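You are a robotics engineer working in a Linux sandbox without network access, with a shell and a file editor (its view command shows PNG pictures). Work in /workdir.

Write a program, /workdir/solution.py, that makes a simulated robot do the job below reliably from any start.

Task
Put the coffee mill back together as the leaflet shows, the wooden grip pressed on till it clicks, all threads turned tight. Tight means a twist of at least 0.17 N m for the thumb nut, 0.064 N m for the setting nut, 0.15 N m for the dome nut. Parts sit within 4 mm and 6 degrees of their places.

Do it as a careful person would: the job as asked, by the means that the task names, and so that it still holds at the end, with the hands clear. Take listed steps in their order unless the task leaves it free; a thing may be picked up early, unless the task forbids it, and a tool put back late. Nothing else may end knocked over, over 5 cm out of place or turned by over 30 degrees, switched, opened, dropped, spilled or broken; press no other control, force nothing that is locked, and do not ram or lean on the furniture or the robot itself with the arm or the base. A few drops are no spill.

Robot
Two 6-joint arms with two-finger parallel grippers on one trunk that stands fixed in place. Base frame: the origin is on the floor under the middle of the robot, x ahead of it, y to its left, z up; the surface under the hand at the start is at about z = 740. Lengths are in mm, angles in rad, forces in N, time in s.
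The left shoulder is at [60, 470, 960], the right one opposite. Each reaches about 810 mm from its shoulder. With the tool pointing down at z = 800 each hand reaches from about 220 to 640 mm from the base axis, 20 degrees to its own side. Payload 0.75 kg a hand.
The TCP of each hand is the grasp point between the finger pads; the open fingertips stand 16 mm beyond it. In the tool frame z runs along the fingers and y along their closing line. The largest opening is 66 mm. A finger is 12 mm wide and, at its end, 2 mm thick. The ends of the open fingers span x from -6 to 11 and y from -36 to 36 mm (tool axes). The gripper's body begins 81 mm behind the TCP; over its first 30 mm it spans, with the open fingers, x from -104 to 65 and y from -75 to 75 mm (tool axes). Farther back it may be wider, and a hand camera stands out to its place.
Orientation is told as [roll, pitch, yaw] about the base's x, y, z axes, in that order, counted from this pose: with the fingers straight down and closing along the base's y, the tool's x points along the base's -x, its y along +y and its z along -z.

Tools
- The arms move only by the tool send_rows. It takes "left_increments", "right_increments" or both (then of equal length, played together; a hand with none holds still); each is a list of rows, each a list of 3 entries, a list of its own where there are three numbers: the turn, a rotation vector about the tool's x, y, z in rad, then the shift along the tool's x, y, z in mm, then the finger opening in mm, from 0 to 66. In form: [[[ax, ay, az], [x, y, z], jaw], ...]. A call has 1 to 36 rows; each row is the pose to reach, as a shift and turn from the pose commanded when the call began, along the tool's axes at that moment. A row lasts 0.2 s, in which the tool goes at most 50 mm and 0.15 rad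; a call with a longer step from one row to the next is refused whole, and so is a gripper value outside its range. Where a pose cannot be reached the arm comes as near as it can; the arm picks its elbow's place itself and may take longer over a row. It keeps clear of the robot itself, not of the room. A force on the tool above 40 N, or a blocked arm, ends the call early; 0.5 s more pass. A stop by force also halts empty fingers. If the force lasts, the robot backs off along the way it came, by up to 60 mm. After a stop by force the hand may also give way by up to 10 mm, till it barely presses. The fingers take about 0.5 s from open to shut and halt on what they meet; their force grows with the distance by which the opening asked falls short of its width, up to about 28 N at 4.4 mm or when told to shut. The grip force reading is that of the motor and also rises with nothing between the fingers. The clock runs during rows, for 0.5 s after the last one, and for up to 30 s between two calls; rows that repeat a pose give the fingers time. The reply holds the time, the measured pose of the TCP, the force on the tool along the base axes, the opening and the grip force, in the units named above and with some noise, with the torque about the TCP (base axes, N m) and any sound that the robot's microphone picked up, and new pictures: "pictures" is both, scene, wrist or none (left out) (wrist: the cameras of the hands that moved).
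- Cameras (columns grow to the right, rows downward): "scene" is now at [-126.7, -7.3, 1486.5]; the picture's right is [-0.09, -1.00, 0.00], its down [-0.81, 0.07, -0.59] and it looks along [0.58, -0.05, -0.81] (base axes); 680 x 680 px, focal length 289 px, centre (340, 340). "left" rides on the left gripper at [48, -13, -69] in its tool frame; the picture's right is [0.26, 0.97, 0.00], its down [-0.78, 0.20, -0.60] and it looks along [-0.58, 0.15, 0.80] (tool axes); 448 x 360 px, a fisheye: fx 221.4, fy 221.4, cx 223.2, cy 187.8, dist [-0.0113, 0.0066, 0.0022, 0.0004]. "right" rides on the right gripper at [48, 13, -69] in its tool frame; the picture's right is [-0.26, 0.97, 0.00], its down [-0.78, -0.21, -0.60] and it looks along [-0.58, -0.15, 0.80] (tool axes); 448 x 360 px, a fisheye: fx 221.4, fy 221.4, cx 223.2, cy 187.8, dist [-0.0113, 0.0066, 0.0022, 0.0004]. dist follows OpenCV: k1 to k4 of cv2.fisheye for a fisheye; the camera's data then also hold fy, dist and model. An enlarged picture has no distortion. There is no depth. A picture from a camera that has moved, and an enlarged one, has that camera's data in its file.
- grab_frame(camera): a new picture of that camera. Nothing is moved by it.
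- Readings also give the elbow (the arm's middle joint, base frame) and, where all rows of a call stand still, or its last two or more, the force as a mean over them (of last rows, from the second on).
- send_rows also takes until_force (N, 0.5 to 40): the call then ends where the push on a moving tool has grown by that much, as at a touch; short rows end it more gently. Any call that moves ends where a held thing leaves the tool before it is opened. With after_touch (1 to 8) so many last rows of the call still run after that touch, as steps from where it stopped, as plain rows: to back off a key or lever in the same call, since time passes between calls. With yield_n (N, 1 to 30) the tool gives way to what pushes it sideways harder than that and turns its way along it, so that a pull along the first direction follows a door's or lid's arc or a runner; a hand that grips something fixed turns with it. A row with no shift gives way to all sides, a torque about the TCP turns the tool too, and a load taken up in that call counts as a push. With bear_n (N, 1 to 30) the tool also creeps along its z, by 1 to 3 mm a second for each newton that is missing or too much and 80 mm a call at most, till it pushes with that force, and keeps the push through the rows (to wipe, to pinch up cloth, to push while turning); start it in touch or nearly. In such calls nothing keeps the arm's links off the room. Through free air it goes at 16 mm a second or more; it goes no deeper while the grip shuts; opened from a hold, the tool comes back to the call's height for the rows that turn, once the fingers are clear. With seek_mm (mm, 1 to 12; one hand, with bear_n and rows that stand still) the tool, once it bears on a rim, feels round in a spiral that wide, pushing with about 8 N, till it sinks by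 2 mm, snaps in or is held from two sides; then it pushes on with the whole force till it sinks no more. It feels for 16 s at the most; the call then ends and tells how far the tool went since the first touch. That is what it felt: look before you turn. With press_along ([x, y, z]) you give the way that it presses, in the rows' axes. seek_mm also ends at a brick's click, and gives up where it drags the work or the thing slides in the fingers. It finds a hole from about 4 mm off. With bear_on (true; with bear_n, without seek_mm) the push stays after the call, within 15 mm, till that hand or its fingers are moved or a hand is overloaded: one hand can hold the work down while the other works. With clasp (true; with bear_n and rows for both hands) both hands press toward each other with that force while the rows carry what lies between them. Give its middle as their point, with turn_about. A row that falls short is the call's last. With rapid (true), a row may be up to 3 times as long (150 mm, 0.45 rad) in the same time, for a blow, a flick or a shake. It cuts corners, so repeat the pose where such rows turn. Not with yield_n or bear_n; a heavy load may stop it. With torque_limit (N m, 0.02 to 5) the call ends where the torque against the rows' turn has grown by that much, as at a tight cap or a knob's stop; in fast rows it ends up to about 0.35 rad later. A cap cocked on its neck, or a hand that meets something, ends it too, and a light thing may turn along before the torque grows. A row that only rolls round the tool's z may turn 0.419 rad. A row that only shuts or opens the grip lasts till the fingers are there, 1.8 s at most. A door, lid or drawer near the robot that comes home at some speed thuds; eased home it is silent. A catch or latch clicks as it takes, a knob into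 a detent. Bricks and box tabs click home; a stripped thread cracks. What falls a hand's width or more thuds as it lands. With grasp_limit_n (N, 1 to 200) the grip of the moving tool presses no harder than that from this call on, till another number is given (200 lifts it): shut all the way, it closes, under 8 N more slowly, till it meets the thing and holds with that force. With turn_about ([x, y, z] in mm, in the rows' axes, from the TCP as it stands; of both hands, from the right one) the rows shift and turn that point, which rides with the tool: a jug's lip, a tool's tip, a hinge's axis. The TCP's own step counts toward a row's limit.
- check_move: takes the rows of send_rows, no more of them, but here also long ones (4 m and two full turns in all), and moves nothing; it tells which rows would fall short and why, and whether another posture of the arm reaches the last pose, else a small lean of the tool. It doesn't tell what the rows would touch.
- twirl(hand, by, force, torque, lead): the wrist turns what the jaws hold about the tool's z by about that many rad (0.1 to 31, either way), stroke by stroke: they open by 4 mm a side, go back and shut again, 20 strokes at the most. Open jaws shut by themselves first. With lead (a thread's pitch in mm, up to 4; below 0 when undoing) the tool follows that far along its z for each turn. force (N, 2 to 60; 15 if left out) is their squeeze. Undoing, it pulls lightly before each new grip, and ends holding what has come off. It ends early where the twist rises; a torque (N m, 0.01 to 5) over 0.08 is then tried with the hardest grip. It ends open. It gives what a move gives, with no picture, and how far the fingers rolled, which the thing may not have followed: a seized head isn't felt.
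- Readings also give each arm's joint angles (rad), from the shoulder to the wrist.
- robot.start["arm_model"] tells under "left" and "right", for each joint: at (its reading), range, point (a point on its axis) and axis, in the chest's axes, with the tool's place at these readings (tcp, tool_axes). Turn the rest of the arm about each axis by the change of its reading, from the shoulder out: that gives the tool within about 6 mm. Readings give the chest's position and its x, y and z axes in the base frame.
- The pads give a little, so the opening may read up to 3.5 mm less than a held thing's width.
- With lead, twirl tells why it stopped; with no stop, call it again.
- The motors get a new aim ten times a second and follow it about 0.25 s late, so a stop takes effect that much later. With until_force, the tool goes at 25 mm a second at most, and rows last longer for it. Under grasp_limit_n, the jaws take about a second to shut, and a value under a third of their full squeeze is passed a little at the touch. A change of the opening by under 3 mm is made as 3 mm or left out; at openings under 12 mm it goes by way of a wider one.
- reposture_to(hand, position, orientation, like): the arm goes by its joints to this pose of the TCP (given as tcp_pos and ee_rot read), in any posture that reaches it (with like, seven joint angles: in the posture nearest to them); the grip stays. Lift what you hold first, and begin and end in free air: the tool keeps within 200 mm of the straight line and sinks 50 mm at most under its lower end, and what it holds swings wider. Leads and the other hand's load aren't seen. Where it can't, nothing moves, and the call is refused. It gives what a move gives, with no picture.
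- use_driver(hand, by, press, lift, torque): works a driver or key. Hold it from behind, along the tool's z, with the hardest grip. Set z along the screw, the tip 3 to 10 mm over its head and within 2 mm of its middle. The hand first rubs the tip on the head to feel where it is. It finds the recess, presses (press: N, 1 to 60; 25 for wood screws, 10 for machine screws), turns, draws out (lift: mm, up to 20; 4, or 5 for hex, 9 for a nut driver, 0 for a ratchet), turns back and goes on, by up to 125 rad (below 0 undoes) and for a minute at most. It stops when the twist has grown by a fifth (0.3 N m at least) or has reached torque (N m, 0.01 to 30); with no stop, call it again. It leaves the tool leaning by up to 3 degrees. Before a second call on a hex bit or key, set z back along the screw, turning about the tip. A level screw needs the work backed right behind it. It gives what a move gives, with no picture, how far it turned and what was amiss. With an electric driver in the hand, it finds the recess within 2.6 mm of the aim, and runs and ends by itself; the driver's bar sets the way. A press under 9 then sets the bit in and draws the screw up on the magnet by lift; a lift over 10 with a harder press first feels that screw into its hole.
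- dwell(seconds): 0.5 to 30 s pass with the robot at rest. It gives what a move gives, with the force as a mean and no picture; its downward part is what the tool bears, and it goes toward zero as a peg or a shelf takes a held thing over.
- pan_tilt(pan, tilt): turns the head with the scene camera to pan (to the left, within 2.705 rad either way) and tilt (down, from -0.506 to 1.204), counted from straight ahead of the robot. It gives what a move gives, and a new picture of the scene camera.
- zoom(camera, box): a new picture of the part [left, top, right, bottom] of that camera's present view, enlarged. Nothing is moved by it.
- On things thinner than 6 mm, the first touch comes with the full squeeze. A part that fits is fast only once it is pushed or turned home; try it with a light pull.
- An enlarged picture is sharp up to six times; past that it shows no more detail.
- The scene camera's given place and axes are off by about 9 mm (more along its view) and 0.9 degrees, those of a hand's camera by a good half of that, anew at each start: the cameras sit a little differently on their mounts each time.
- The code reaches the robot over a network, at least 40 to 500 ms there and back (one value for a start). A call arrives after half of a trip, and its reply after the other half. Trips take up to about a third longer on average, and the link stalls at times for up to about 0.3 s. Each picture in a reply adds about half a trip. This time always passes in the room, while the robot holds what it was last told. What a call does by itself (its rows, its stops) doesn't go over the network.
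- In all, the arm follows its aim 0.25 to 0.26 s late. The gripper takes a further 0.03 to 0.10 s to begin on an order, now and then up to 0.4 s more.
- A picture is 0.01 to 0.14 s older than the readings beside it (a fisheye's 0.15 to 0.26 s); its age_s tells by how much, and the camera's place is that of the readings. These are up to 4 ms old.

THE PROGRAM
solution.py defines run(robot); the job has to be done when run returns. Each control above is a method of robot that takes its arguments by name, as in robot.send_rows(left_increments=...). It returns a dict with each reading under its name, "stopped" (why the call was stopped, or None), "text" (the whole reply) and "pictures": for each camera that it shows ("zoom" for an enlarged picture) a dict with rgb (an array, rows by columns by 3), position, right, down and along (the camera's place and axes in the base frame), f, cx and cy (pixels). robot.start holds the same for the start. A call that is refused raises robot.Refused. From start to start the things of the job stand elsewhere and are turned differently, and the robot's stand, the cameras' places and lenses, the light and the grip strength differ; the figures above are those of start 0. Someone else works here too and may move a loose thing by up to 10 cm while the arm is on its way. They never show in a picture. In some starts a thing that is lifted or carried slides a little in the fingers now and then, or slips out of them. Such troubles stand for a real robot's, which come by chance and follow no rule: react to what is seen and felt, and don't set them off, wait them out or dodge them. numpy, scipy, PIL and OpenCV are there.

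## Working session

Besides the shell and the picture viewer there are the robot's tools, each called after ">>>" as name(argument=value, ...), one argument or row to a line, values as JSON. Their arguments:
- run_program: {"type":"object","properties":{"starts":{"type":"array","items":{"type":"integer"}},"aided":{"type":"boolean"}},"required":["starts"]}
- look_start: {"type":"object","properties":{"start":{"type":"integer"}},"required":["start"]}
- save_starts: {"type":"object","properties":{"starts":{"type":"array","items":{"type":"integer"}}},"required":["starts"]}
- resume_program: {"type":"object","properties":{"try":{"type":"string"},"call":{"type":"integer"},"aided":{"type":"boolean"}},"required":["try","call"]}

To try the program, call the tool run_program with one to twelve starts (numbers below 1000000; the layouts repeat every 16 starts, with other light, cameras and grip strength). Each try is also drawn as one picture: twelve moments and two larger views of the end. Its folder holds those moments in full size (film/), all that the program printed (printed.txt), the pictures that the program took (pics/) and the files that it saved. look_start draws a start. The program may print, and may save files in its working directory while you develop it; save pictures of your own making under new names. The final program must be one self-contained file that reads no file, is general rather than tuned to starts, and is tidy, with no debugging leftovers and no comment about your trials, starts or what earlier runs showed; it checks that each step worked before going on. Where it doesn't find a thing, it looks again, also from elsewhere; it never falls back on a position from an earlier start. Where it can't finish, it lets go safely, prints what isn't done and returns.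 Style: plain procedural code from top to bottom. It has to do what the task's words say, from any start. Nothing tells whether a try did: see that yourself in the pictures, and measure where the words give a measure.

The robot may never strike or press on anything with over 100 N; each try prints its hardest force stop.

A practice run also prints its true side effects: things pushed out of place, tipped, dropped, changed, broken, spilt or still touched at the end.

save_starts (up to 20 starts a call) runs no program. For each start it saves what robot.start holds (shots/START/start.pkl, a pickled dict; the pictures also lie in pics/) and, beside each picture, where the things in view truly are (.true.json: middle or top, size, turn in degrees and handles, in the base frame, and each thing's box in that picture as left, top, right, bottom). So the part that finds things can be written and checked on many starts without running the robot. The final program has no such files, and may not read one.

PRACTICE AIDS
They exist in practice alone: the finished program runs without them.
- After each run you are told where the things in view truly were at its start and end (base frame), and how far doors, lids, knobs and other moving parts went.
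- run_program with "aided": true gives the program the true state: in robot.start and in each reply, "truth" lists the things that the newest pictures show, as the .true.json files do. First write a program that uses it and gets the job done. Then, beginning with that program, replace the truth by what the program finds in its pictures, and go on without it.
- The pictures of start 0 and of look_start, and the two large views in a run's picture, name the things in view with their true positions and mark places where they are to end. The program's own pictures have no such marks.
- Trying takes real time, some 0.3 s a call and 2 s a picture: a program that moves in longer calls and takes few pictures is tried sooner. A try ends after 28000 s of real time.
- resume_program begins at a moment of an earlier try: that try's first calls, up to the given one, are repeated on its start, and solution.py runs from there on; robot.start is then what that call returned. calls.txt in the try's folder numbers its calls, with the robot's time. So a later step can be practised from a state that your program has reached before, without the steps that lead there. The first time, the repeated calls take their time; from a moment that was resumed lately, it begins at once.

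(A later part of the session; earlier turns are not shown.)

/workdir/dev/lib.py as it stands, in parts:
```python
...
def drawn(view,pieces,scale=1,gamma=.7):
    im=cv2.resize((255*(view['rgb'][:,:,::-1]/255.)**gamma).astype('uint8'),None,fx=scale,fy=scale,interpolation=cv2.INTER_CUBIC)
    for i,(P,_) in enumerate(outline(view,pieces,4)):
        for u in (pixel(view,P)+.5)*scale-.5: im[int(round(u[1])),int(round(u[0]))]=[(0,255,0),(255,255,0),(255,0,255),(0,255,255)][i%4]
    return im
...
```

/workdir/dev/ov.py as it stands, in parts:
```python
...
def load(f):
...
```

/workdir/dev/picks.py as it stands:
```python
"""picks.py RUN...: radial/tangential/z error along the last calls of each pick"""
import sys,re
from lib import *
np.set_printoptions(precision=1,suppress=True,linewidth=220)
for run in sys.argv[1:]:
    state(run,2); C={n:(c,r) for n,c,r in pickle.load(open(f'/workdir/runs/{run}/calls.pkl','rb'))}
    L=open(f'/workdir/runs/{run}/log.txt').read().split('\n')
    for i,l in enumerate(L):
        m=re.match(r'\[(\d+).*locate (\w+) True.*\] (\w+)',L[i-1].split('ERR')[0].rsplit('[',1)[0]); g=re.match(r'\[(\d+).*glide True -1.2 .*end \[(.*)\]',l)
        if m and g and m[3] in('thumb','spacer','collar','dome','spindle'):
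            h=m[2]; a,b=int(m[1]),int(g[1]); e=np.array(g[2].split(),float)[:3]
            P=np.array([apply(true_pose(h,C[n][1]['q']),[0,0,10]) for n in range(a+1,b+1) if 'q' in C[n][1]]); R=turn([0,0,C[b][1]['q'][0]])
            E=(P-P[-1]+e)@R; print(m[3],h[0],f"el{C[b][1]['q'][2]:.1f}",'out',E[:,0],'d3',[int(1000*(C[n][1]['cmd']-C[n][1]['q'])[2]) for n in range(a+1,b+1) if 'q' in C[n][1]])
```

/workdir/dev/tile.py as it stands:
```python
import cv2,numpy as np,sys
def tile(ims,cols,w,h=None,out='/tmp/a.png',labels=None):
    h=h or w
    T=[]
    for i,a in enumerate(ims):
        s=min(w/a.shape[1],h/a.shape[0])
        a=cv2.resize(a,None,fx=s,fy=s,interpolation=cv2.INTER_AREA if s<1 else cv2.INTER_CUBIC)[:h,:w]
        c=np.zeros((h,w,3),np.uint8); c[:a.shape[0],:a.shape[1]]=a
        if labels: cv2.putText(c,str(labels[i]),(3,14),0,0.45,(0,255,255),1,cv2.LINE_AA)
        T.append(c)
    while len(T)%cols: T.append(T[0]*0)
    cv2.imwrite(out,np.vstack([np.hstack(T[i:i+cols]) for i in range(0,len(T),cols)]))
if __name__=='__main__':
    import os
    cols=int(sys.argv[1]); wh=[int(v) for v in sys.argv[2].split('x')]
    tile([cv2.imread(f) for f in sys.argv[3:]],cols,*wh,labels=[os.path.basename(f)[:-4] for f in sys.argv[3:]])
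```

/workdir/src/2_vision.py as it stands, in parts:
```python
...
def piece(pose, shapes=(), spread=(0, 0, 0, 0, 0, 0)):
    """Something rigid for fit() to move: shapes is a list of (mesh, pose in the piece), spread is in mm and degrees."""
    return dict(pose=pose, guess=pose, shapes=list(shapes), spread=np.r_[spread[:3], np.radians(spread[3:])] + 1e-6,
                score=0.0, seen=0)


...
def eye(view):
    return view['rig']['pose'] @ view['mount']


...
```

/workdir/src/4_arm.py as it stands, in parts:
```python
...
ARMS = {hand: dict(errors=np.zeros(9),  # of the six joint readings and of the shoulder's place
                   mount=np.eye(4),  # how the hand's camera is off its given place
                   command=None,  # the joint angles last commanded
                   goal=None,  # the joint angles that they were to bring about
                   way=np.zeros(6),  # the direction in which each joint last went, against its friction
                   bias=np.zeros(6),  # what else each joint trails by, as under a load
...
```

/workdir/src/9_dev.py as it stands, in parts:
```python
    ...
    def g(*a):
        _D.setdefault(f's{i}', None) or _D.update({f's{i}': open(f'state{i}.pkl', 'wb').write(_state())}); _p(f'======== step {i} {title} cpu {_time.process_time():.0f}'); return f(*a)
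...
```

```bash
cd /workdir && sed -n '/step 1 case/,$p' runs/048_start22/log.txt | cut -c1-200 | head -70
```

```text
[55 99s] ======== step 1 case cpu 9
[57 105s] locate right True 0.69/271 moved [ 0.1 -1.2  1.2] case [661.3 -58.7 741.3] y-3 ERR[ 3.3 -1.7  1.3] dy-0.6 t0.0/0
[62 114s] glide True -1.2 at0 [-1.8 -1.7  0.2] end [-1.8 -1.7  0.2  1.9]
[66 118s] take right case [ 652.  -107.3  831.6] az-2/t50 miss [ 0.2  0.7 -0.6 -0.   0.3 -0.4] w 13.7
[72 141s] MISHAP the case left the fingers
[83 158s] search case 0.71 case [311.4  32.1 740. ] y-1 ERR[ 3.4 -0.9  0.1] dy-0.1 t0.0/0
[83 158s] ======== step 1 case cpu 12
[85 166s] locate right True 0.67/406 moved [0.4 1.  0.7] case [311.9  33.1 740.7] y-1 ERR[3.9 0.1 0.7] dy-0.2 t0.0/0
[93 176s] glide True -1.2 at0 [-0.8 -1.4 -0.4] end [-0.8 -1.4 -0.4  0.3]
[97 180s] take right case [312.5 -16.2 826.1] az-1/t1 miss [ 0.4  0.4  1.6 -0.1 -0.7 -0.2] w 13.7
[112 207s] glide False 1 
     x [0.5 0.5 0.6 0.  0.1 0.6 0.9 1.  1.  1.5] 
     y [ 0.2  0.1  0.6 -0.4 -0.2 -0.4 -0.3 -0.2 -0.2  0.4] 
     z [10.   6.6  4.7  1.3  0.7 -0.4 -0.9 -0.9 -0.9 -0.9] 
     F [-3.5 -2.9 -2.6 -2.  -0.2  0.   5.2 10.6 10.5  9.9]
[112 207s] let_go [313.1   2.4 826.1] az90/t0 w 13.7
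[116 212s] locate right True 0.58/399 moved [-0.6 -0.6  1.7] case [262.2  -0.3 741.7] y90 ERR[ 3.2 -0.3  1.7] dy-0.2 t0.0/0
[116 212s] ======== step 2 top board cpu 13
[119 226s] mill [ 0.1 -1.7  0.   0.   0.2  0.1] cas 0.74/266
[119 226s]    . case [262.3  -1.9 741.7] y90 ERR[ 3.5 -1.9  1.7] dy-0.0 t0.2/0
[120 226s] mill [-0.3  0.2  0.2 -0.   0.1  0. ] cas 0.67/440
[120 226s]    . case [262.   -1.7 741.8] y90 ERR[ 3.3 -1.7  1.9] dy0.0 t0.2/0
[122 233s] locate left True 0.93/107 moved [1.  0.5 2.1] board [695.8 156.5 752. ] y2 ERR[3.8 0.5 1.7] dy0.1 t0.0/0
[132 246s] glide True -1.2 at0 [-0.3  0.2  0.5] end [-0.3  0.2  0.5  1.6]
[133 248s] take left board [688.6 197.5 772.8] az2/t43 miss [ 0.4 -0.  -0.1  0.  -0.4 -0.4] w 40.0
[137 259s] load 0.88/99 [-2.6  0.2  2.   0.3 -0.2  0.5] board [263.9  -4.2 914.1] y-91 ERR[ 3.9 -2.1  0.8] dy-0.6 t0.1/0
[151 274s] glide True 4 at0 [1.1 0.9 0.1] end [ 0.1  0.5 -4.7  2. ]
[176 297s] glide True 56.0 at0 [  1.3  -1.  -29.2] end [  1.2   0.6 -57.5   1.6]
[176 297s] let_go [304.5   7.6 848.7] az-89/t42 w 40.0
[180 303s] mill [ 1.2  0.1 -2.8  0.2 -0.1 -2.1] cas 0.82/100 boa 0.58/170
[180 303s]    . case [263.3  -1.6 739.1] y88 ERR[ 4.5 -2.8 -0.9] dy-2.1 t0.2/0
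[180 303s]    . board [262.5  -2.8 824.2] y-90 ERR[ 2.5 -4.8 -1.1] dy-0.9 t0.3/0
[180 303s] ======== step 3 tray cpu 14
[180 303s] put_aside tray
[183 317s] locate right True 0.87/433 moved [-1.   1.1  0.1] tray [463.7  28.9 740.2] y4 ERR[ 3.1 -1.2 -0.2] dy0.4 t0.0/0
[191 328s] glide True -1.2 at0 [-1.8 -3.2  1.8] end [-2.3 -4.  -1.9  1.2]
[195 332s] take right tray [436.6  27.6 771.5] az5/t24 miss [ 0.2  0.7  2.  -0.2 -0.5 -0.1] w 55.9
[202 345s] glide True 1 at0 [-1.  -2.3 -0.4] end [ 0.3 -1.5 -1.1  2.5]
[202 345s] let_go [476.3  24.7 772.2] az29/t24 w 55.9
[206 350s] locate right True 0.87/455 moved [-0.1  0.3 -0.1] tray [501.4  39.6 739.9] y29 ERR[ 3.9 -1.7 -0.4] dy-0.0 t0.0/0
[208 353s] locate right True 0.90/395 moved [0.6 0.  0.4] tray [501.9  39.6 740.4] y29 ERR[ 4.4 -1.7  0. ] dy-0.2 t0.0/0
[218 366s] glide True -1.2 at0 [2.2 1.  0.1] end [2.2 1.  0.1 1.5]
[221 370s] take right tray [475.5  25.2 772. ] az29/t43 miss [ 0.4  0.1  2.2 -0.2 -0.4  0.5] w 55.9
[225 384s] load 0.84/324 [-1.4 -0.9 -1.2 -0.1  5.8  0.3] tray [ 258.8 -150.6  767. ] y88 ERR[4.9 1.5 1.6] dy0.1 t5.8/6
[226 384s] mill [ 0.4  1.6  1.6 -0.2 -0.3  0.7] cas 0.48/128 boa 0.89/66
[226 384s]    . case [263.7  -0.  740.6] y89 ERR[ 4.5 -1.   0.7] dy-1.4 t0.1/0
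[226 384s]    . board [263.2  -0.6 825.7] y-89 ERR[ 3.2 -2.6  0.4] dy-0.4 t0.2/0
[228 388s] NEWS send_rows ["right hand out of reach, approached as far as the arm can: row 1 (row 1: the arm would meet the robot's body; short by 8.0 mm and 0.017 rad)"]
[231 393s] NEWS send_rows ["right hand out of reach, approached as far as the arm can: row 1 (row 1: the arm would meet the robot's body; short by 7.0 mm and 0.017 rad)"]
[235 402s] NEWS send_rows ["right hand out of reach, approached as far as the arm can: row 2 (row 2: the arm would meet the robot's body; short by 5.0 mm and 0.0 rad)"]
[235 402s] let_go [262.8 -79.2 786.6] az89/t49 w 55.9
[238 407s] ======== step 4 shutting the tray cpu 17
[240 413s] MISHAP the mill is not where it was
[240 413s] mill [0. 0. 0. 0. 0. 0.] 0.228
[240 413s]    . case [263.7  -0.  740.6] y89 ERR[ -3.5 -63.    0.7] dy5.6 t0.1/0
[240 413s]    . tray [262.4 -50.  750.4] y89 ERR[1.4 1.4 5. ] dy-3.4 t0.1/6
[248 426s] MISHAP the mill is not where it was
[248 426s] mill [0. 0. 0. 0. 0. 0.] 0.1910828025477707
[248 426s]    . case [263.7  -0.  740.6] y89 ERR[ -3.5 -63.    0.7] dy5.6 t0.1/0
[248 426s]    . tray [262.4 -50.  750.4] y89 ERR[1.4 1.4 5. ] dy-3.4 t0.1/6
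[255 434s] MISHAP the mill is not where it was
[255 434s] mill [0. 0. 0. 0. 0. 0.] 0.19216757741347906
[255 434s]    . case [263.7  -0.  740.6] y89 ERR[ -3.5 -63.    0.7] dy5.6 t0.1/0
[255 434s]    . tray [262.4 -50.  750.4] y89 ERR[1.4 1.4 5. ] dy-3.4 t0.1/6
[262 442s] MISHAP the mill is not where it was
[262 442s] mill [0. 0. 0. 0. 0. 0.] 0.19030192131747484
[262 442s]    . case [263.7  -0.  740.6] y89 ERR[ -3.5 -63.    0.7] dy5.6 t0.1/0
[262 442s]    . tray [262.4 -50.  750.4] y89 ERR[1.4 1.4 5. ] dy-3.4 t0.1/6
```

```bash
cd /workdir && grep -c "robot's body" runs/04[5-8]*/log.txt | grep -v ":0"; grep -h "NEWS" runs/048*/log.txt | sed 's/^\[[0-9]* [0-9]*s\] //; s/[0-9.]\+/#/g' | cut -c1-190 | sort | uniq -c | sort -rn | head -20; python3 dev/turns.py 048_start24 10 14 | cut -c1-250 | head -40; cat dev/turns.py
```

```text
runs/045_start9/log.txt:1
runs/048_start22/log.txt:3
     97 NEWS send_rows ['stopped in row # (left hand): the torque grew by the amount asked; the commanded pose is now the measured one']
      3 NEWS send_rows ['stopped in row # (right hand): the held thing left the tool; the commanded pose is now the measured one']
      3 NEWS send_rows ['heard: snap']
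      3 NEWS send_rows ["right hand out of reach, approached as far as the arm can: row # (row #: the arm would meet the robot's body; short by # mm and # rad)"]
      1 NEWS send_rows ['heard: thud']
      1 NEWS send_rows ['heard: thud', 'stopped in row # (right hand): the held thing left the tool; the commanded pose is now the measured one']

501 h6.1 (-0.5,-0.3,0.2) w22.4 q2.58 M10 F7 w22.0;
512 h4.8 (-0.6,-0.3,0.) w23.8 q2.59 M8 F10 w23.8;
523 h3.8 (0.5,-0.3,-0.6) w23.8 q2.59 M4 F6 w23.8 d-2,-1;
533 h3.1 (-0.3,-0.6,-1.1) w23.8 q2.59 M8 F11 w23.8;
551 h2.5 (-0.1,-0.1,-0.2) w23.8 q2.59 M8 F11 w23.8 d-2,-0;
560 h1.6 (-0.,0.3,-0.4) w23.8 q2.59 M6 F8 w23.8 d-2,-0;
571 h2.6 (0.3,-0.8,-1.3) w23.8 q2.59 M7 F7 w23.8 d-1,0;
588 h2.3 (-0.2,0.1,0.3) w23.8 q2.59 M6 F11 w23.8 d-2,-0;
598 h1.2 (-0.,0.3,-1.2) w23.8 !q0.45 M8 F-0 w23.8 d-1,-2;
[604 894s] ======== step 11 second thumb nut cpu 25
[640 942s] ======== step 12 running it down cpu 27
680 h4.7 (-0.4,-0.2,-0.3) w23.8 q2.60 M4 F10 w23.8;
691 h3.8 (-0.7,0.6,0.4) w23.8 q2.58 M5 F8 w23.8;
700 h3.1 (-0.2,0.1,1.4) w23.8 q2.59 M9 F8 w23.8 d-2,-0;
709 h2.4 (-0.1,0.5,1.6) w23.8 q2.59 M7 F8 w23.8 d-2,-0;
730 h2.2 (-0.3,0.7,-1.4) w23.8 !q-1.21 M0 F-3 w23.8;
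742 h1.7 (-0.1,0.3,-1.2) w23.1 !q-2.13 M2 F0 w22.0;
[748 1084s] ======== step 13 tightening the second thumb nut cpu 29
772 h1.4 (-0.9,0.,0.5) w23.8 !q-2.51 M10 F-0 w23.4; !q-2.24 M2 F-0 w22.0; !q-2.21 M-1 F1 w22.0;
[784 1126s] ======== 
"""turns.py RUN from_step [to_step]: compact view of nut turning"""
import sys,re
L=open(f'/workdir/runs/{sys.argv[1]}/log.txt').read()
L=L[L.index(f'step {sys.argv[2]} '):]
if len(sys.argv)>3 and f'step {sys.argv[3]} ' in L: L=L[:L.index(f'step {sys.argv[3]} ')]
for l in L.split('\n'):
    m=re.search(r'turn (\w+) q6 (\S+) \[(.*)\] Mz (\S+) Fz (\S+) w (\S+)',l); g=re.search(r'\[(\d+).*grip_nut h=(\S+) miss \[(.*)\] w (\S+)',l)
    if m: d=[float(x) for x in m[3].split()]; print(f" {'!'*(m[1]=='True')}q{m[2]} M{round(100*float(m[4]))} F{float(m[5]):.0f} w{m[6]}"+(f' d{d[0]:.0f},{d[1]:.0f}' if max(map(abs,d[:2]))>1.2 else ''),end=';')
    elif 'twist' in l: print(' T'+l.split()[3][2:],end='')
    elif g: print(f"\n{g[1]} h{float(g[2]):.1f} ({','.join(g[3].split()[:3])}) w{g[4]}",end='')
    elif '====' in l or 'MISHAP' in l: print('\n'+l[:110],end='')
print()
```

```bash
cd /workdir && sed -n '/step 24 /,$p' runs/048_start18/log.txt | cut -c1-200 | head -22; grep -B6 -A2 "MISHAP the collar" runs/048_start28/log.txt | cut -c1-200; ls runs/048_start18/v*grip* runs/048_start28/v*collar*; cd dev; python3 picks.py | tail -30
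```

```text
[1692 2755s] ======== step 24 wooden grip cpu 57
[1696 2771s] mill [-2.1 -0.4  0.2 -0.   0.1 -0.1] cas 0.55/6 boa 0.93/275 tra 0.00/0 rin 0.85/69 spi 0.00/0 hop 0.94/225 bri 0.90/73 thu 0.87/49 thu 0.90/78 spa 0.38/3 set 0.86/67 cra 0.85/177 col 0.5
[1696 2771s]    . case [267.1   6.2 743.1] y90 ERR[-2.2  2.9  3.2] dy0.6 t0.6/0
[1696 2771s]    . spindle [267.8   5.8 813.1] y45 ERR[-2.6  2.7  2.6] dy0.0 t0.6/0
[1696 2771s]    . dome [269.9   5.9 918.7] y8 ERR[-1.   2.8  3.3] dy0.3 t0.8/0
[1696 2771s]    . crank [269.9   6.5 897.2] y28 ERR[-0.9  3.5  3.1] dy0.6 t1.0/0
[1699 2779s] locate right True 0.84/147 moved [ 0.3 -0.6  0.3] grip [ 582.2 -347.3  740.3] y0 ERR[ 4.2  5.7 -0.2] dy0.0 t0.0/0
[1708 2792s] glide True -1.2 at0 [-2.3  3.6  0.1] end [-2.3  3.6  0.1  1.1]
[1712 2797s] take right grip [ 582.  -347.6  770.2] az16/t-0 miss [ 2.3 -0.2  3.1  1.1  0.  -0.7] w 24.6
[1713 2800s] vantage [ 9. 18.  0.] [317.  -45.8 980.4] az58/t1
[1715 2806s] load 0.48/144 [-3.3 -0.4 -3.3 -1.4 -2.5  0.3] grip [316.9 -41.4 954.7] y43 ERR[ 3.7  3.2 -1.9] dy-0.0 t4.6/13
[1716 2806s] mill [ 3.1 -0.9 -2.7 -0.  -0.4 -0.2] cas 0.44/4 boa 0.94/139 tra 0.00/0 rin 0.78/67 spi 0.77/21 hop 0.95/113 bri 0.72/64 thu 0.60/45 thu 0.00/0 spa 0.00/0 set 0.68/17 cra 0.77/237 col 0.0
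[1716 2806s]    . case [270.1   5.3 740.5] y89 ERR[0.4 2.1 0.5] dy0.4 t0.3/0
[1716 2806s]    . spindle [270.8   5.4 810.5] y45 ERR[ 1.7  1.9 -0.1] dy-0.0 t2.0/0
[1716 2806s]    . dome [270.2   5.2 916. ] y8 ERR[-0.8  2.1  0.6] dy0.3 t0.3/0
[1716 2806s]    . crank [271.7   5.6 895. ] y27 ERR[1.4 3.3 2.2] dy-0.3 t6.4/0
[1731 2827s] glide True 4 at0 [-0.3  0.  -1.6] end [-0.2 -2.  -4.1  2.8]
[1735 2831s] glide False 9.7 
     x [-0.2 -0.2  0.6  1.8  2.8] 
     y [-2.  -2.  -1.7 -1.2 -0.1] 
     z [-4.1 -4.3 -4.4 -4.6 -4.9] 
     F [ 2.8  5.3  7.7  9.5 10.3]
[1162 1696s]    . crank [259.2  10.7 894.6] y26 ERR[ 1.5 -2.   0.2] dy-0.6 t3.8/4
[1162 1696s] ======== step 20 collar cpu 37
[1164 1704s] locate right True 0.94/152 moved [-2.   0.8  0.1] collar [ 511.8 -361.1  740.1] y-0 ERR[-4.2 -5.1  0.1] dy0.0 t0.0/0
[1173 1715s] glide True -1.2 at0 [-1.4 -0.4 -0. ] end [-1.4 -0.4 -0.   1.3]
[1176 1718s] take right collar [ 512.6 -360.9  756.9] az15/t-0 miss [ 1.1  0.   1.3 -0.1  0.   0.1] w 15.7
[1177 1720s] vantage [ 9. 18.  0.] [268.4  30.2 970. ] az74/t0
[1179 1728s] MISHAP the collar does not sit in the fingers as it should
[1179 1728s] load 0.23/21 [-1.   0.2  6.1 -0.2 -1.6 -0. ] collar [269.4  28.8 953.1] y58 ERR[ 2.3 -4.2  1.1] dy-0.0 t0.3/1
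[1192 1749s] glide False 1 
runs/048_start18/v1699_loc_grip.pkl
runs/048_start18/v1715_load_grip.pkl
runs/048_start28/v1164_loc_collar.pkl
runs/048_start28/v1179_load_collar.pkl
runs/048_start28/v1196_loc_collar.pkl
runs/048_start28/v1203_loc_collar.pkl
runs/048_start28/v1217_load_collar.pkl
```

```bash
cd /workdir && python3 dev/ov.py 048_start18:1715_load 048_start28:1179_load 048_start28:1217_load 048_start27:load_grip 048_start19:load_grip 048_start27:load_collar; cat dev/picks.py; cat dev/calls.py; python3 dev/calls.py 048_start18 1700 1712 right
```

```text
(448, 448, 3) 6
"""picks.py RUN...: radial/tangential/z error along the last calls of each pick"""
import sys,re
from lib import *
np.set_printoptions(precision=1,suppress=True,linewidth=220)
for run in sys.argv[1:]:
    state(run,2); C={n:(c,r) for n,c,r in pickle.load(open(f'/workdir/runs/{run}/calls.pkl','rb'))}
    L=open(f'/workdir/runs/{run}/log.txt').read().split('\n')
    for i,l in enumerate(L):
        m=re.match(r'\[(\d+).*locate (\w+) True.*\] (\w+)',L[i-1].split('ERR')[0].rsplit('[',1)[0]); g=re.match(r'\[(\d+).*glide True -1.2 .*end \[(.*)\]',l)
        if m and g and m[3] in('thumb','spacer','collar','dome','spindle'):
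            h=m[2]; a,b=int(m[1]),int(g[1]); e=np.array(g[2].split(),float)[:3]
            P=np.array([apply(true_pose(h,C[n][1]['q']),[0,0,10]) for n in range(a+1,b+1) if 'q' in C[n][1]]); R=turn([0,0,C[b][1]['q'][0]])
            E=(P-P[-1]+e)@R; print(m[3],h[0],f"el{C[b][1]['q'][2]:.1f}",'out',E[:,0],'d3',[int(1000*(C[n][1]['cmd']-C[n][1]['q'])[2]) for n in range(a+1,b+1) if 'q' in C[n][1]])
"""calls.py RUN from to [hand]"""
import sys,pickle,numpy as np
sys.path.insert(0,'/workdir/dev')
from lib import *
C=pickle.load(open(f'/workdir/runs/{sys.argv[1]}/calls.pkl','rb'))
h=sys.argv[4] if len(sys.argv)>4 else 'left'
np.set_printoptions(precision=1,suppress=True,linewidth=200)
for n,c,r in C:
    if int(sys.argv[2])<=n<=int(sys.argv[3]) and h+'_force' in r and c not in('zoom','grab_frame'):
        print(n,c[:5],np.array(r[h+'_tcp_pos']),'F',np.array(r[h+'_force']),'Mz',r[h+'_moment'][2],'w',r[h+'_width'],'g',r[h+'_grip_force'],*(['d',((r['cmd']-r['q'])*1000).round().astype(int),f"q6 {r['q'][5]:.2f}"] if 'cmd' in r else []),'STOP'*bool(r.get('stopped')))
1700 send_ [ 581.1 -347.6  796.9] F [ 5.5  0.5 -1.3] Mz 0.0 w 42.0 g 0.0 d [-10 -40  14   1 -13   4] q6 -0.13 
1701 send_ [ 582.8 -355.3  800.1] F [ 4.5  0.7 -0.4] Mz 0.03 w 42.0 g 0.0 d [ -5 -40  19   0  -9   8] q6 -0.13 
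1702 send_ [ 582.  -355.8  787.6] F [ 0.6 -1.   1.8] Mz 0.05 w 42.0 g 0.1 d [ -4 -25  27   1 -15  10] q6 -0.13 
1703 send_ [ 579.9 -349.3  785.2] F [1.  0.8 0.9] Mz 0.03 w 42.0 g 0.1 d [ -4 -25  25   1 -14  10] q6 -0.12 
1704 send_ [ 579.  -349.3  783. ] F [1.1 0.  1.9] Mz 0.01 w 42.0 g 0.1 d [-11 -23  22   0 -12   4] q6 -0.12 
1705 send_ [ 578.9 -349.3  781. ] F [0.9 0.  1.8] Mz 0.0 w 42.0 g 0.1 d [-11 -23  22   0 -12   3] q6 -0.12 
1706 send_ [ 578.6 -349.3  779.3] F [0.1 0.6 2.4] Mz -0.05 w 42.0 g 0.0 d [-11 -22  20   0 -11   3] q6 -0.12 
1707 send_ [ 578.5 -349.5  777.1] F [0.6 0.  0.9] Mz -0.02 w 42.0 g 0.0 d [-11 -21  17   1 -10   4] q6 -0.12 
1708 send_ [ 577.5 -349.6  773.3] F [-2.2 -0.7  1.1] Mz -0.03 w 42.0 g 0.0 d [-11 -23  15   1 -10   3] q6 -0.11 
1709 send_ [ 578.8 -352.4  772.8] F [-2.7 -0.4  1.5] Mz -0.03 w 42.0 g 0.0 d [-11 -23  14  -4 -14   4] q6 -0.12 
1710 send_ [ 580.7 -353.2  772.5] F [1.5 0.9 1.3] Mz -0.04 w 42.0 g 0.1 d [-11 -24  14  -1  -9   6] q6 -0.12 
1711 send_ [ 579.4 -353.6  770.6] F [3.2 0.5 0.2] Mz -0.02 w 42.0 g 0.1 d [-11 -26  10   1  -3   5] q6 -0.12 
1712 send_ [ 577.7 -354.   770.2] F [-2.   0.1  0.7] Mz -0.02 w 24.6 g 33.0 d [-10 -25   8   0  -8   6] q6 -0.12 
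```

View /tmp/a.png

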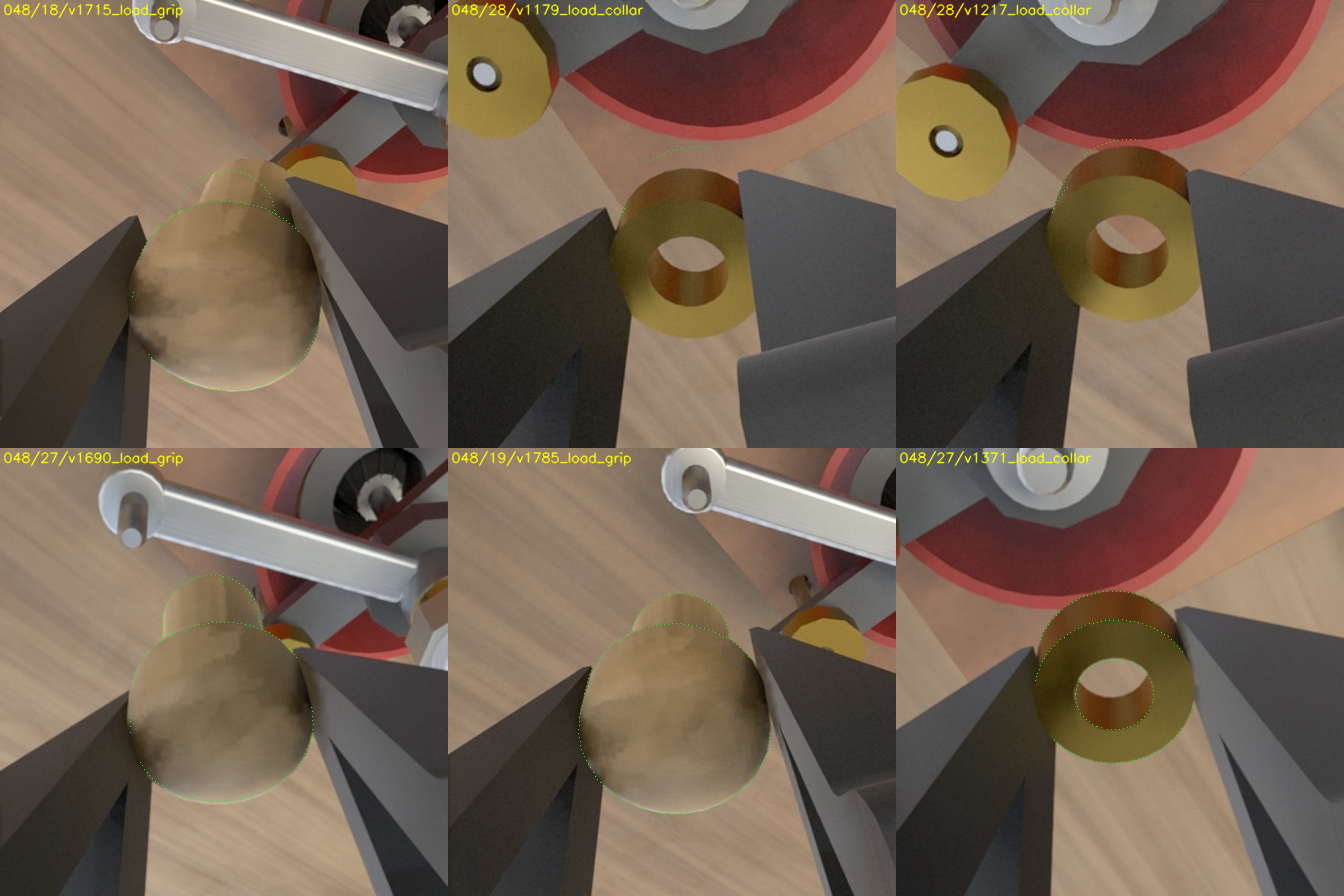

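```bash
cd /workdir && grep -h " mount " runs/048*/log.txt | cut -c1-100; grep -h "\] load " runs/048*/log.txt | awk '{split($4,a,"/"); n=$0; sub(/.*\] load [^]]*\] /,"",n); split(n,b," "); s[b[1]]=s[b[1]] " " $4} END{for(k in s) print k, s[k]}'; cat > dev/t9.py <<'E'
from ov import *
ims=[]
for f in ['048_start28/v1179_load_collar','048_start27/v1371_load_collar']+[g[14:-4] for g in glob.glob('/workdir/runs/048_start28/v*load_sp*')+glob.glob('/workdir/runs/048_start28/v*mount*')]:
    v,P,d=load('/workdir/runs/'+f+'.pkl')
    if v['screens']:
        P=[piece(np.eye(4),[s],(1,1,1,1,1,1)) for s in v['screens']]; v['screens']=()
    ims.append(drawn(v,P)); print(f,eye(v)[:3,3])
tile(ims,3,448)
E
cd dev && python3 t9.py
```

```text
[19 33s] mount left [ 4.2 -1.8  3.1 -0.   0.2 -0.5] 0.75
[42 79s] mount right [ 9.9 -1.4 -9.3  0.1  0.6  0.4] 0.70
[19 28s] mount left [ 3.   5.2  2.5 -0.4  0.1 -0. ] 0.79
[42 66s] mount right [ 5.9  4.7 -8.4  0.3  0.6 -0.3] 0.78
[19 29s] mount left [-3.7  1.1  3.7  0.1  0.6  0.5] 0.77
[42 70s] mount right [-0.3  5.5 -1.  -0.5  0.4 -0. ] 0.70
[22 30s] mount left [ 6.1 -0.4  1.  -0.1  0.5 -0.3] 0.77
[45 71s] mount right [-4.3 -3.8  5.7 -0.3  0.8 -0.6] 0.75
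[19 29s] mount left [ 1.1 -0.6  6.8  0.1  0.  -0.1] 0.78
[42 70s] mount right [-9.4  1.8 11.3 -0.6 -0.2  0. ] 0.72
[19 29s] mount left [ 0.7  2.8 -8.6 -0.2  0.1 -0.7] 0.80
[42 69s] mount right [-0.5 -3.9 -4.8 -0.2 -0.1 -0.2] 0.77
[19 28s] mount left [ 5.5  7.  -8.4 -0.   0.1 -0.2] 0.79
[42 70s] mount right [-4.8  6.1 -1.2 -0.1  0.5 -0.7] 0.69
[19 33s] mount left [ 5.5  4.4 -1.6  0.1  0.6 -0.3] 0.78
[42 79s] mount right [-3.3 -1.  -2.3 -0.4 -0.1 -0.4] 0.78
spacer  0.90/176 0.94/179 0.89/181 0.87/180 0.93/177 0.91/153 0.87/201
spindle  0.90/112 0.90/93 0.89/109 0.77/69 0.88/104 0.87/65 0.79/91
setting  0.95/258 0.95/269 0.95/255 0.96/268 0.96/255 0.96/262 0.96/268
hopper  0.94/255 0.95/232 0.94/217 0.89/139 0.95/252 0.93/253 0.93/164 0.95/208 0.95/205
board  0.83/137 0.87/121 0.88/99 0.94/141 0.91/121 0.95/124 0.80/129 0.94/130
ring  0.96/379 0.97/390 0.97/382 0.97/338 0.96/327 0.96/346 0.96/354 0.93/358
thumb  0.95/235 0.97/219 0.97/221 0.97/255 0.96/222 0.97/228 0.97/207 0.92/222 0.96/226 0.98/237 0.94/234 0.93/210 0.97/204 0.97/222
crank  0.79/234 0.81/197 0.75/133 0.78/127 0.51/156 0.52/149 0.52/231 0.65/122 0.75/205
bridge  0.96/220 0.84/184 0.91/199 0.93/216 0.89/184 0.84/130 0.94/247
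dome  0.89/259 0.93/264 0.91/236 0.91/227 0.91/263
grip  0.48/144 0.78/165 0.72/158 0.79/155
collar  0.85/157 0.80/158 0.76/185 0.23/21 0.46/30 0.72/183
tray  0.85/364 0.89/319 0.84/324 0.87/366 0.76/390 0.89/327 0.85/344 0.90/332
048_start28/v1179_load_collar [ 42.52  18.28 -71.29]
048_start27/v1371_load_collar [ 47.25   8.1  -74.26]
048_start28/v0285_load_spindle [ 42.35  18.16 -71.47]
048_start28/v0848_load_spacer [ 51.9   -7.65 -78.12]
048_start28/v0042_mount [ 42.6   18.69 -71.21]
048_start28/v0019_mount [ 53.34  -6.97 -78.29]
```

View /tmp/a.png

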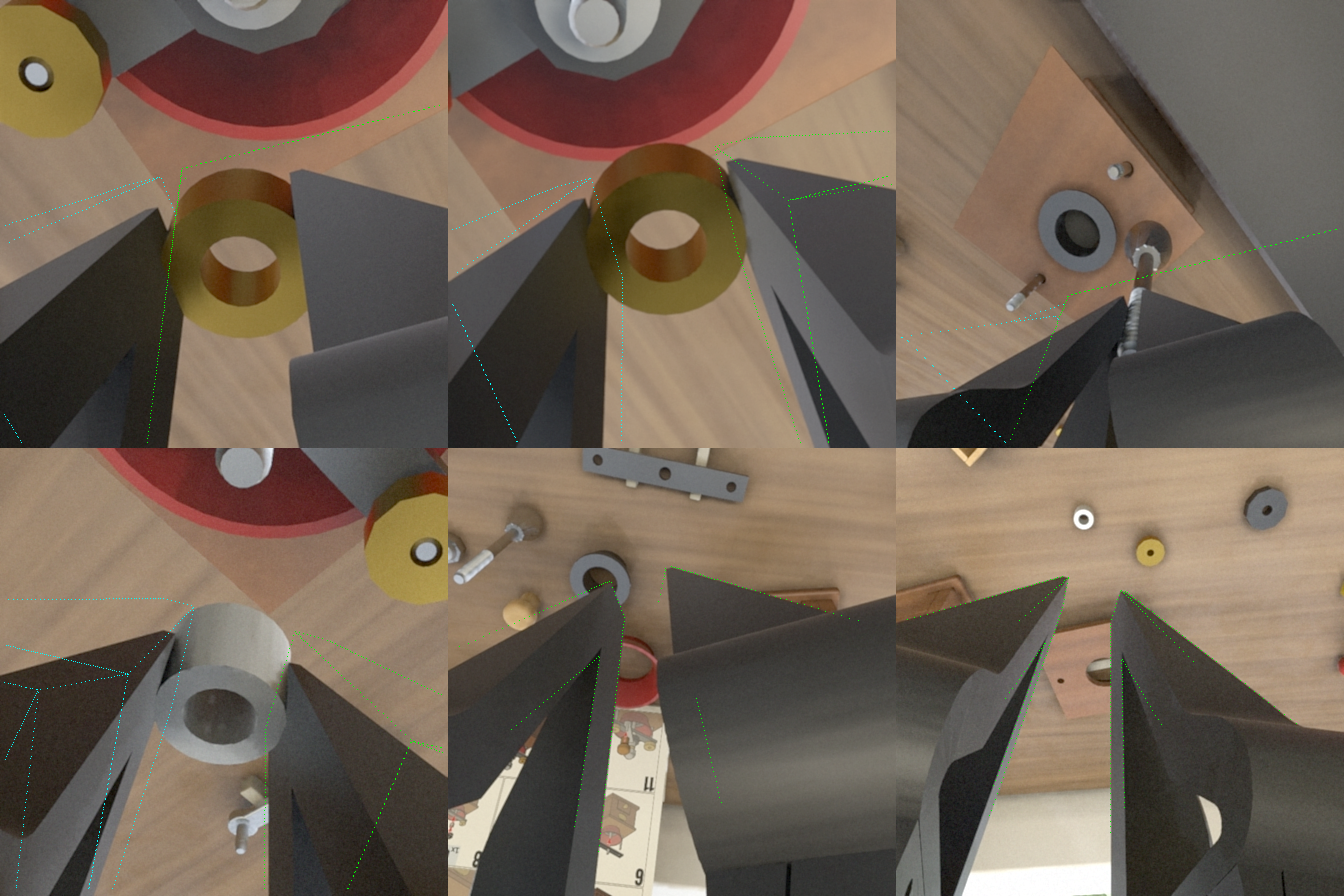

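```bash
cd /workdir/dev && cat > fr.py <<'E'
from lib import *
import re
np.set_printoptions(precision=1,suppress=True,linewidth=220)
for run in sorted(glob.glob('/workdir/runs/%s*'%sys.argv[1])):
    C=pickle.load(open(run+'/calls.pkl','rb'))
    for h in ARMS:
        S=[(r['cmd'],r['q'],r['t']) for n,c,r in C if r.get('hand')==h]
        R=np.array([[(b[0]-a[1])[0],(b[1]-a[1])[0],b[1][2]] for a,b in zip(S,S[1:]) if b[2]-a[2]<1.6 and .0005<np.abs(b[0]-a[0])[1:3].max()<.02])*[1000,1000,1]
        out=[]
        for lo,hi in((3,5),(5,6.5),(6.5,8),(8,9.5),(9.5,14)):
            m=(abs(R[:,0])>lo)&(abs(R[:,0])<=hi); d=R[m,1]*np.sign(R[m,0])
            out.append(f'{lo}-{hi}: n{m.sum():3d} '+(str(np.percentile(d,[10,50,90])) if m.any() else ''))
        print(run[-2:],h[0],' | '.join(out))
E
python3 fr.py 048; cd ..; for s in 18 19 22 24 26 27 28 30; do echo -n "$s: "; grep "\] take " runs/048_start$s/log.txt | sed 's/.*take \(.\)[a-z]* \(...\).*miss \[ *\([^ ]*\) *\([^ ]*\) *\([^ ]*\).*/\1\2(\3,\4,\5)/' | tr '\n' ' '; echo; done
```

```text
18 l 3-5: n 84 [-0.3  0.2  0.7] | 5-6.5: n 43 [-0.3  0.2  1. ] | 6.5-8: n 79 [-0.3  0.3  1.9] | 8-9.5: n  3 [0.4 3.  5.4] | 9.5-14: n  0 
18 r 3-5: n 63 [-0.3  0.1  0.8] | 5-6.5: n 28 [-0.1  0.2  1.8] | 6.5-8: n 61 [-0.7  0.2  2. ] | 8-9.5: n 24 [-0.4  0.5  3.6] | 9.5-14: n  9 [-0.4 -0.   0.9]
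19 l 3-5: n 83 [-0.4  0.2  1. ] | 5-6.5: n 25 [-0.2  0.5  1.4] | 6.5-8: n 47 [0.1 1.1 3.1] | 8-9.5: n  4 [1.1 1.9 2.7] | 9.5-14: n  0 
19 r 3-5: n 58 [-0.3  0.2  0.8] | 5-6.5: n 30 [-0.5  0.2  1.2] | 6.5-8: n 75 [-0.3  0.3  1.9] | 8-9.5: n 11 [0.2 3.  5. ] | 9.5-14: n  2 [ 8.5 10.5 12.6]
22 l 3-5: n  8 [-0.5  0.2  0.9] | 5-6.5: n  4 [0.1 0.5 0.8] | 6.5-8: n 21 [-0.5  0.4  1.6] | 8-9.5: n  1 [-0.1 -0.1 -0.1] | 9.5-14: n  0 
22 r 3-5: n  6 [-0.3  0.1  0.4] | 5-6.5: n 11 [-0.1  1.3  1.9] | 6.5-8: n 12 [-0.   0.3  1.6] | 8-9.5: n  2 [-0.2 -0.   0.2] | 9.5-14: n  0 
24 l 3-5: n 73 [-0.2  0.1  1. ] | 5-6.5: n 28 [-0.2  0.3  1.1] | 6.5-8: n 33 [-0.   0.6  1.9] | 8-9.5: n  2 [2.4 4.8 7.2] | 9.5-14: n  0 
24 r 3-5: n 22 [-0.2  0.3  0.8] | 5-6.5: n 11 [-0.3  0.3  0.8] | 6.5-8: n 32 [0.  2.  4.6] | 8-9.5: n  2 [0.9 2.9 4.8] | 9.5-14: n  1 [4.7 4.7 4.7]
26 l 3-5: n 66 [-0.4  0.2  0.8] | 5-6.5: n 30 [-0.2  0.4  1.7] | 6.5-8: n 15 [0.  1.5 2.5] | 8-9.5: n  1 [3.9 3.9 3.9] | 9.5-14: n  0 
26 r 3-5: n 34 [-0.3  0.1  0.8] | 5-6.5: n 24 [-0.3  0.2  1.9] | 6.5-8: n 37 [-0.1  0.4  1.7] | 8-9.5: n  0  | 9.5-14: n  1 [7.7 7.7 7.7]
27 l 3-5: n 63 [-0.3  0.2  0.9] | 5-6.5: n 25 [-0.5  0.5  2.4] | 6.5-8: n 42 [-0.1  0.6  2.6] | 8-9.5: n  4 [0.9 2.5 5.6] | 9.5-14: n  1 [2.5 2.5 2.5]
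27 r 3-5: n 49 [-0.4  0.1  0.7] | 5-6.5: n 23 [-0.2  0.6  2.8] | 6.5-8: n 46 [-0.2  0.5  2. ] | 8-9.5: n  4 [1.2 2.  3.7] | 9.5-14: n  7 [-0.3  0.5  2.8]
28 l 3-5: n 92 [-0.4  0.1  0.6] | 5-6.5: n 28 [-0.2  0.3  1.8] | 6.5-8: n 51 [-0.1  1.   2.7] | 8-9.5: n  1 [4. 4. 4.] | 9.5-14: n  0 
28 r 3-5: n 41 [-0.3  0.3  2. ] | 5-6.5: n 18 [-0.2  0.5  2.9] | 6.5-8: n 31 [-0.1  0.9  2.6] | 8-9.5: n  4 [2.1 3.8 4.7] | 9.5-14: n  4 [4.4 5.4 7. ]
30 l 3-5: n 86 [-0.4  0.3  1. ] | 5-6.5: n 25 [-0.2  0.5  1.6] | 6.5-8: n 42 [0.2 1.6 3.9] | 8-9.5: n  6 [0.7 2.7 4.7] | 9.5-14: n  1 [2. 2. 2.]
30 r 3-5: n 43 [-0.4  0.5  1.6] | 5-6.5: n 28 [-0.3  0.5  1.9] | 6.5-8: n 39 [-0.1  0.9  3.1] | 8-9.5: n  4 [3.6 5.7 6.1] | 9.5-14: n  4 [2.7 3.5 5.7]
18: lthu(-0.3,0.4,0.) ltra(-0.1,1.2,3.4) rcas(-1.4,0.2,2.9) lboa(0.2,0.5,0.7) rtra(1.6,-0.3,0.9) rrin(-1.1,0.1,-1.3) rspi(0.6,-0.1,1.) rhop(-0.6,0.2,0.6) rbri(0.3,0.2,-0.4) lthu(-2.1,-0.4,3.) lthu(1.,-0.9,1.4) lspa(-1.5,-0.,-0.) lset(1.,0.2,0.5) rcra(0.1,-0.3,2.4) rcra(-1.5,-4.9,-2.6) rcol(-1.6,0.4,0.6) rdom(0.4,-0.3,1.7) rgri(2.3,-0.2,3.1) 
19: rcas(0.1,-0.2,-0.7) lboa(1.4,1.,4.) ltra(-0.3,-0.8,2.2) rtra(-0.,-0.4,0.5) rrin(-0.1,-0.5,3.) rspi(-2.2,-0.3,1.7) rhop(0.6,-0.5,-2.) rbri(-0.3,-0.7,0.7) lthu(-0.3,0.1,2.) lthu(-0.6,0.3,2.5) lspa(-1.2,-1.,1.6) lset(-1.7,-0.2,2.8) rcra(-0.1,-0.4,-0.1) rcra(0.1,0.8,-1.5) rcra(-1.3,-9.,-3.6) rcol(-0.2,0.5,-0.1) rdom(-0.5,0.2,1.7) rgri(1.6,0.5,1.5) 
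22: rcas(0.2,0.7,-0.6) rcas(0.4,0.4,1.6) lboa(0.4,-0.,-0.1) rtra(0.2,0.7,2.) rtra(0.4,0.1,2.2) 
24: rcas(-0.4,-0.,1.1) lboa(1.,-0.5,-0.6) ltra(-0.2,-0.1,1.8) rtra(-0.1,-0.2,1.8) rrin(1.9,-1.,1.4) rspi(-0.3,-0.2,2.5) rhop(0.4,-0.3,-1.2) rbri(-0.5,-0.6,1.7) lthu(-2.5,0.2,2.4) lthu(-0.5,1.2,0.6) lspa(-1.5,0.2,1.3) lset(-0.2,-0.2,-1.) rcra(-0.,-0.,0.3) 
26: rtra(1.3,0.,1.6) rcas(-0.4,0.7,0.2) lboa(-1.1,-1.5,1.4) rtra(1.1,1.4,1.6) rrin(0.8,-1.,2.3) rspi(0.2,0.4,1.7) rhop(-0.9,-0.3,0.2) rbri(-0.7,-0.,1.1) lthu(0.2,0.6,0.1) lthu(-0.5,0.5,0.1) lspa(2.6,-0.5,0.9) lset(-3.,-0.1,2.3) rcra(-0.5,-0.6,2.4) 
27: ltra(-0.,-0.5,0.1) rcas(0.4,0.3,0.4) rcas(0.4,-0.2,-0.2) rcas(0.1,0.1,1.1) lboa(-1.2,-0.7,1.3) rtra(-0.1,0.4,1.) rrin(0.9,-0.8,2.) rspi(0.8,-0.2,1.2) rhop(-0.3,-0.5,-1.7) rbri(-0.2,0.1,1.7) lthu(0.4,-0.2,0.1) lthu(-0.5,-0.3,-0.6) lspa(-0.3,0.2,0.7) lset(0.3,-0.1,0.6) rcra(-0.2,0.2,2.) rcol(-1.2,0.1,1.4) rdom(-0.,0.6,0.5) rgri(-1.1,0.3,1.) 
28: ltra(-0.5,-0.6,-1.) rcas(-0.7,0.2,0.9) lboa(-0.8,-0.1,1.7) rtra(0.3,1.2,2.1) rrin(0.2,-0.3,1.1) rspi(-0.6,0.3,-0.5) rhop(-0.,0.1,-1.) rbri(-1.,-1.7,3.7) lthu(-1.,-0.2,1.4) lthu(-0.4,-0.3,2.6) lspa(0.2,-0.2,0.6) lset(0.9,0.4,0.3) rcra(0.2,-0.4,-0.) rcol(1.1,0.,1.3) rcol(-0.4,-0.4,1.2) rdom(1.3,0.3,0.6) rgri(2.,-0.9,0.2) 
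30: lspa(-0.,-0.1,0.3) rcas(1.,-0.3,-0.9) lboa(-0.4,-0.,1.4) rtra(0.1,-1.7,2.6) rtra(1.,-1.8,2.9) rrin(-1.,-0.7,-0.9) rspi(-0.3,-0.4,2.6) rhop(-0.4,0.2,0.6) rbri(-0.2,-1.,1.6) lthu(1.2,0.1,3.2) lthu(1.1,-0.1,1.3) lspa(-0.7,-0.1,3.1) lset(-0.1,-0.2,1.8) rcra(-0.3,-0.2,2.) rcol(0.7,-0.9,0.8) rdom(-0.9,0.6,2.2) 
```

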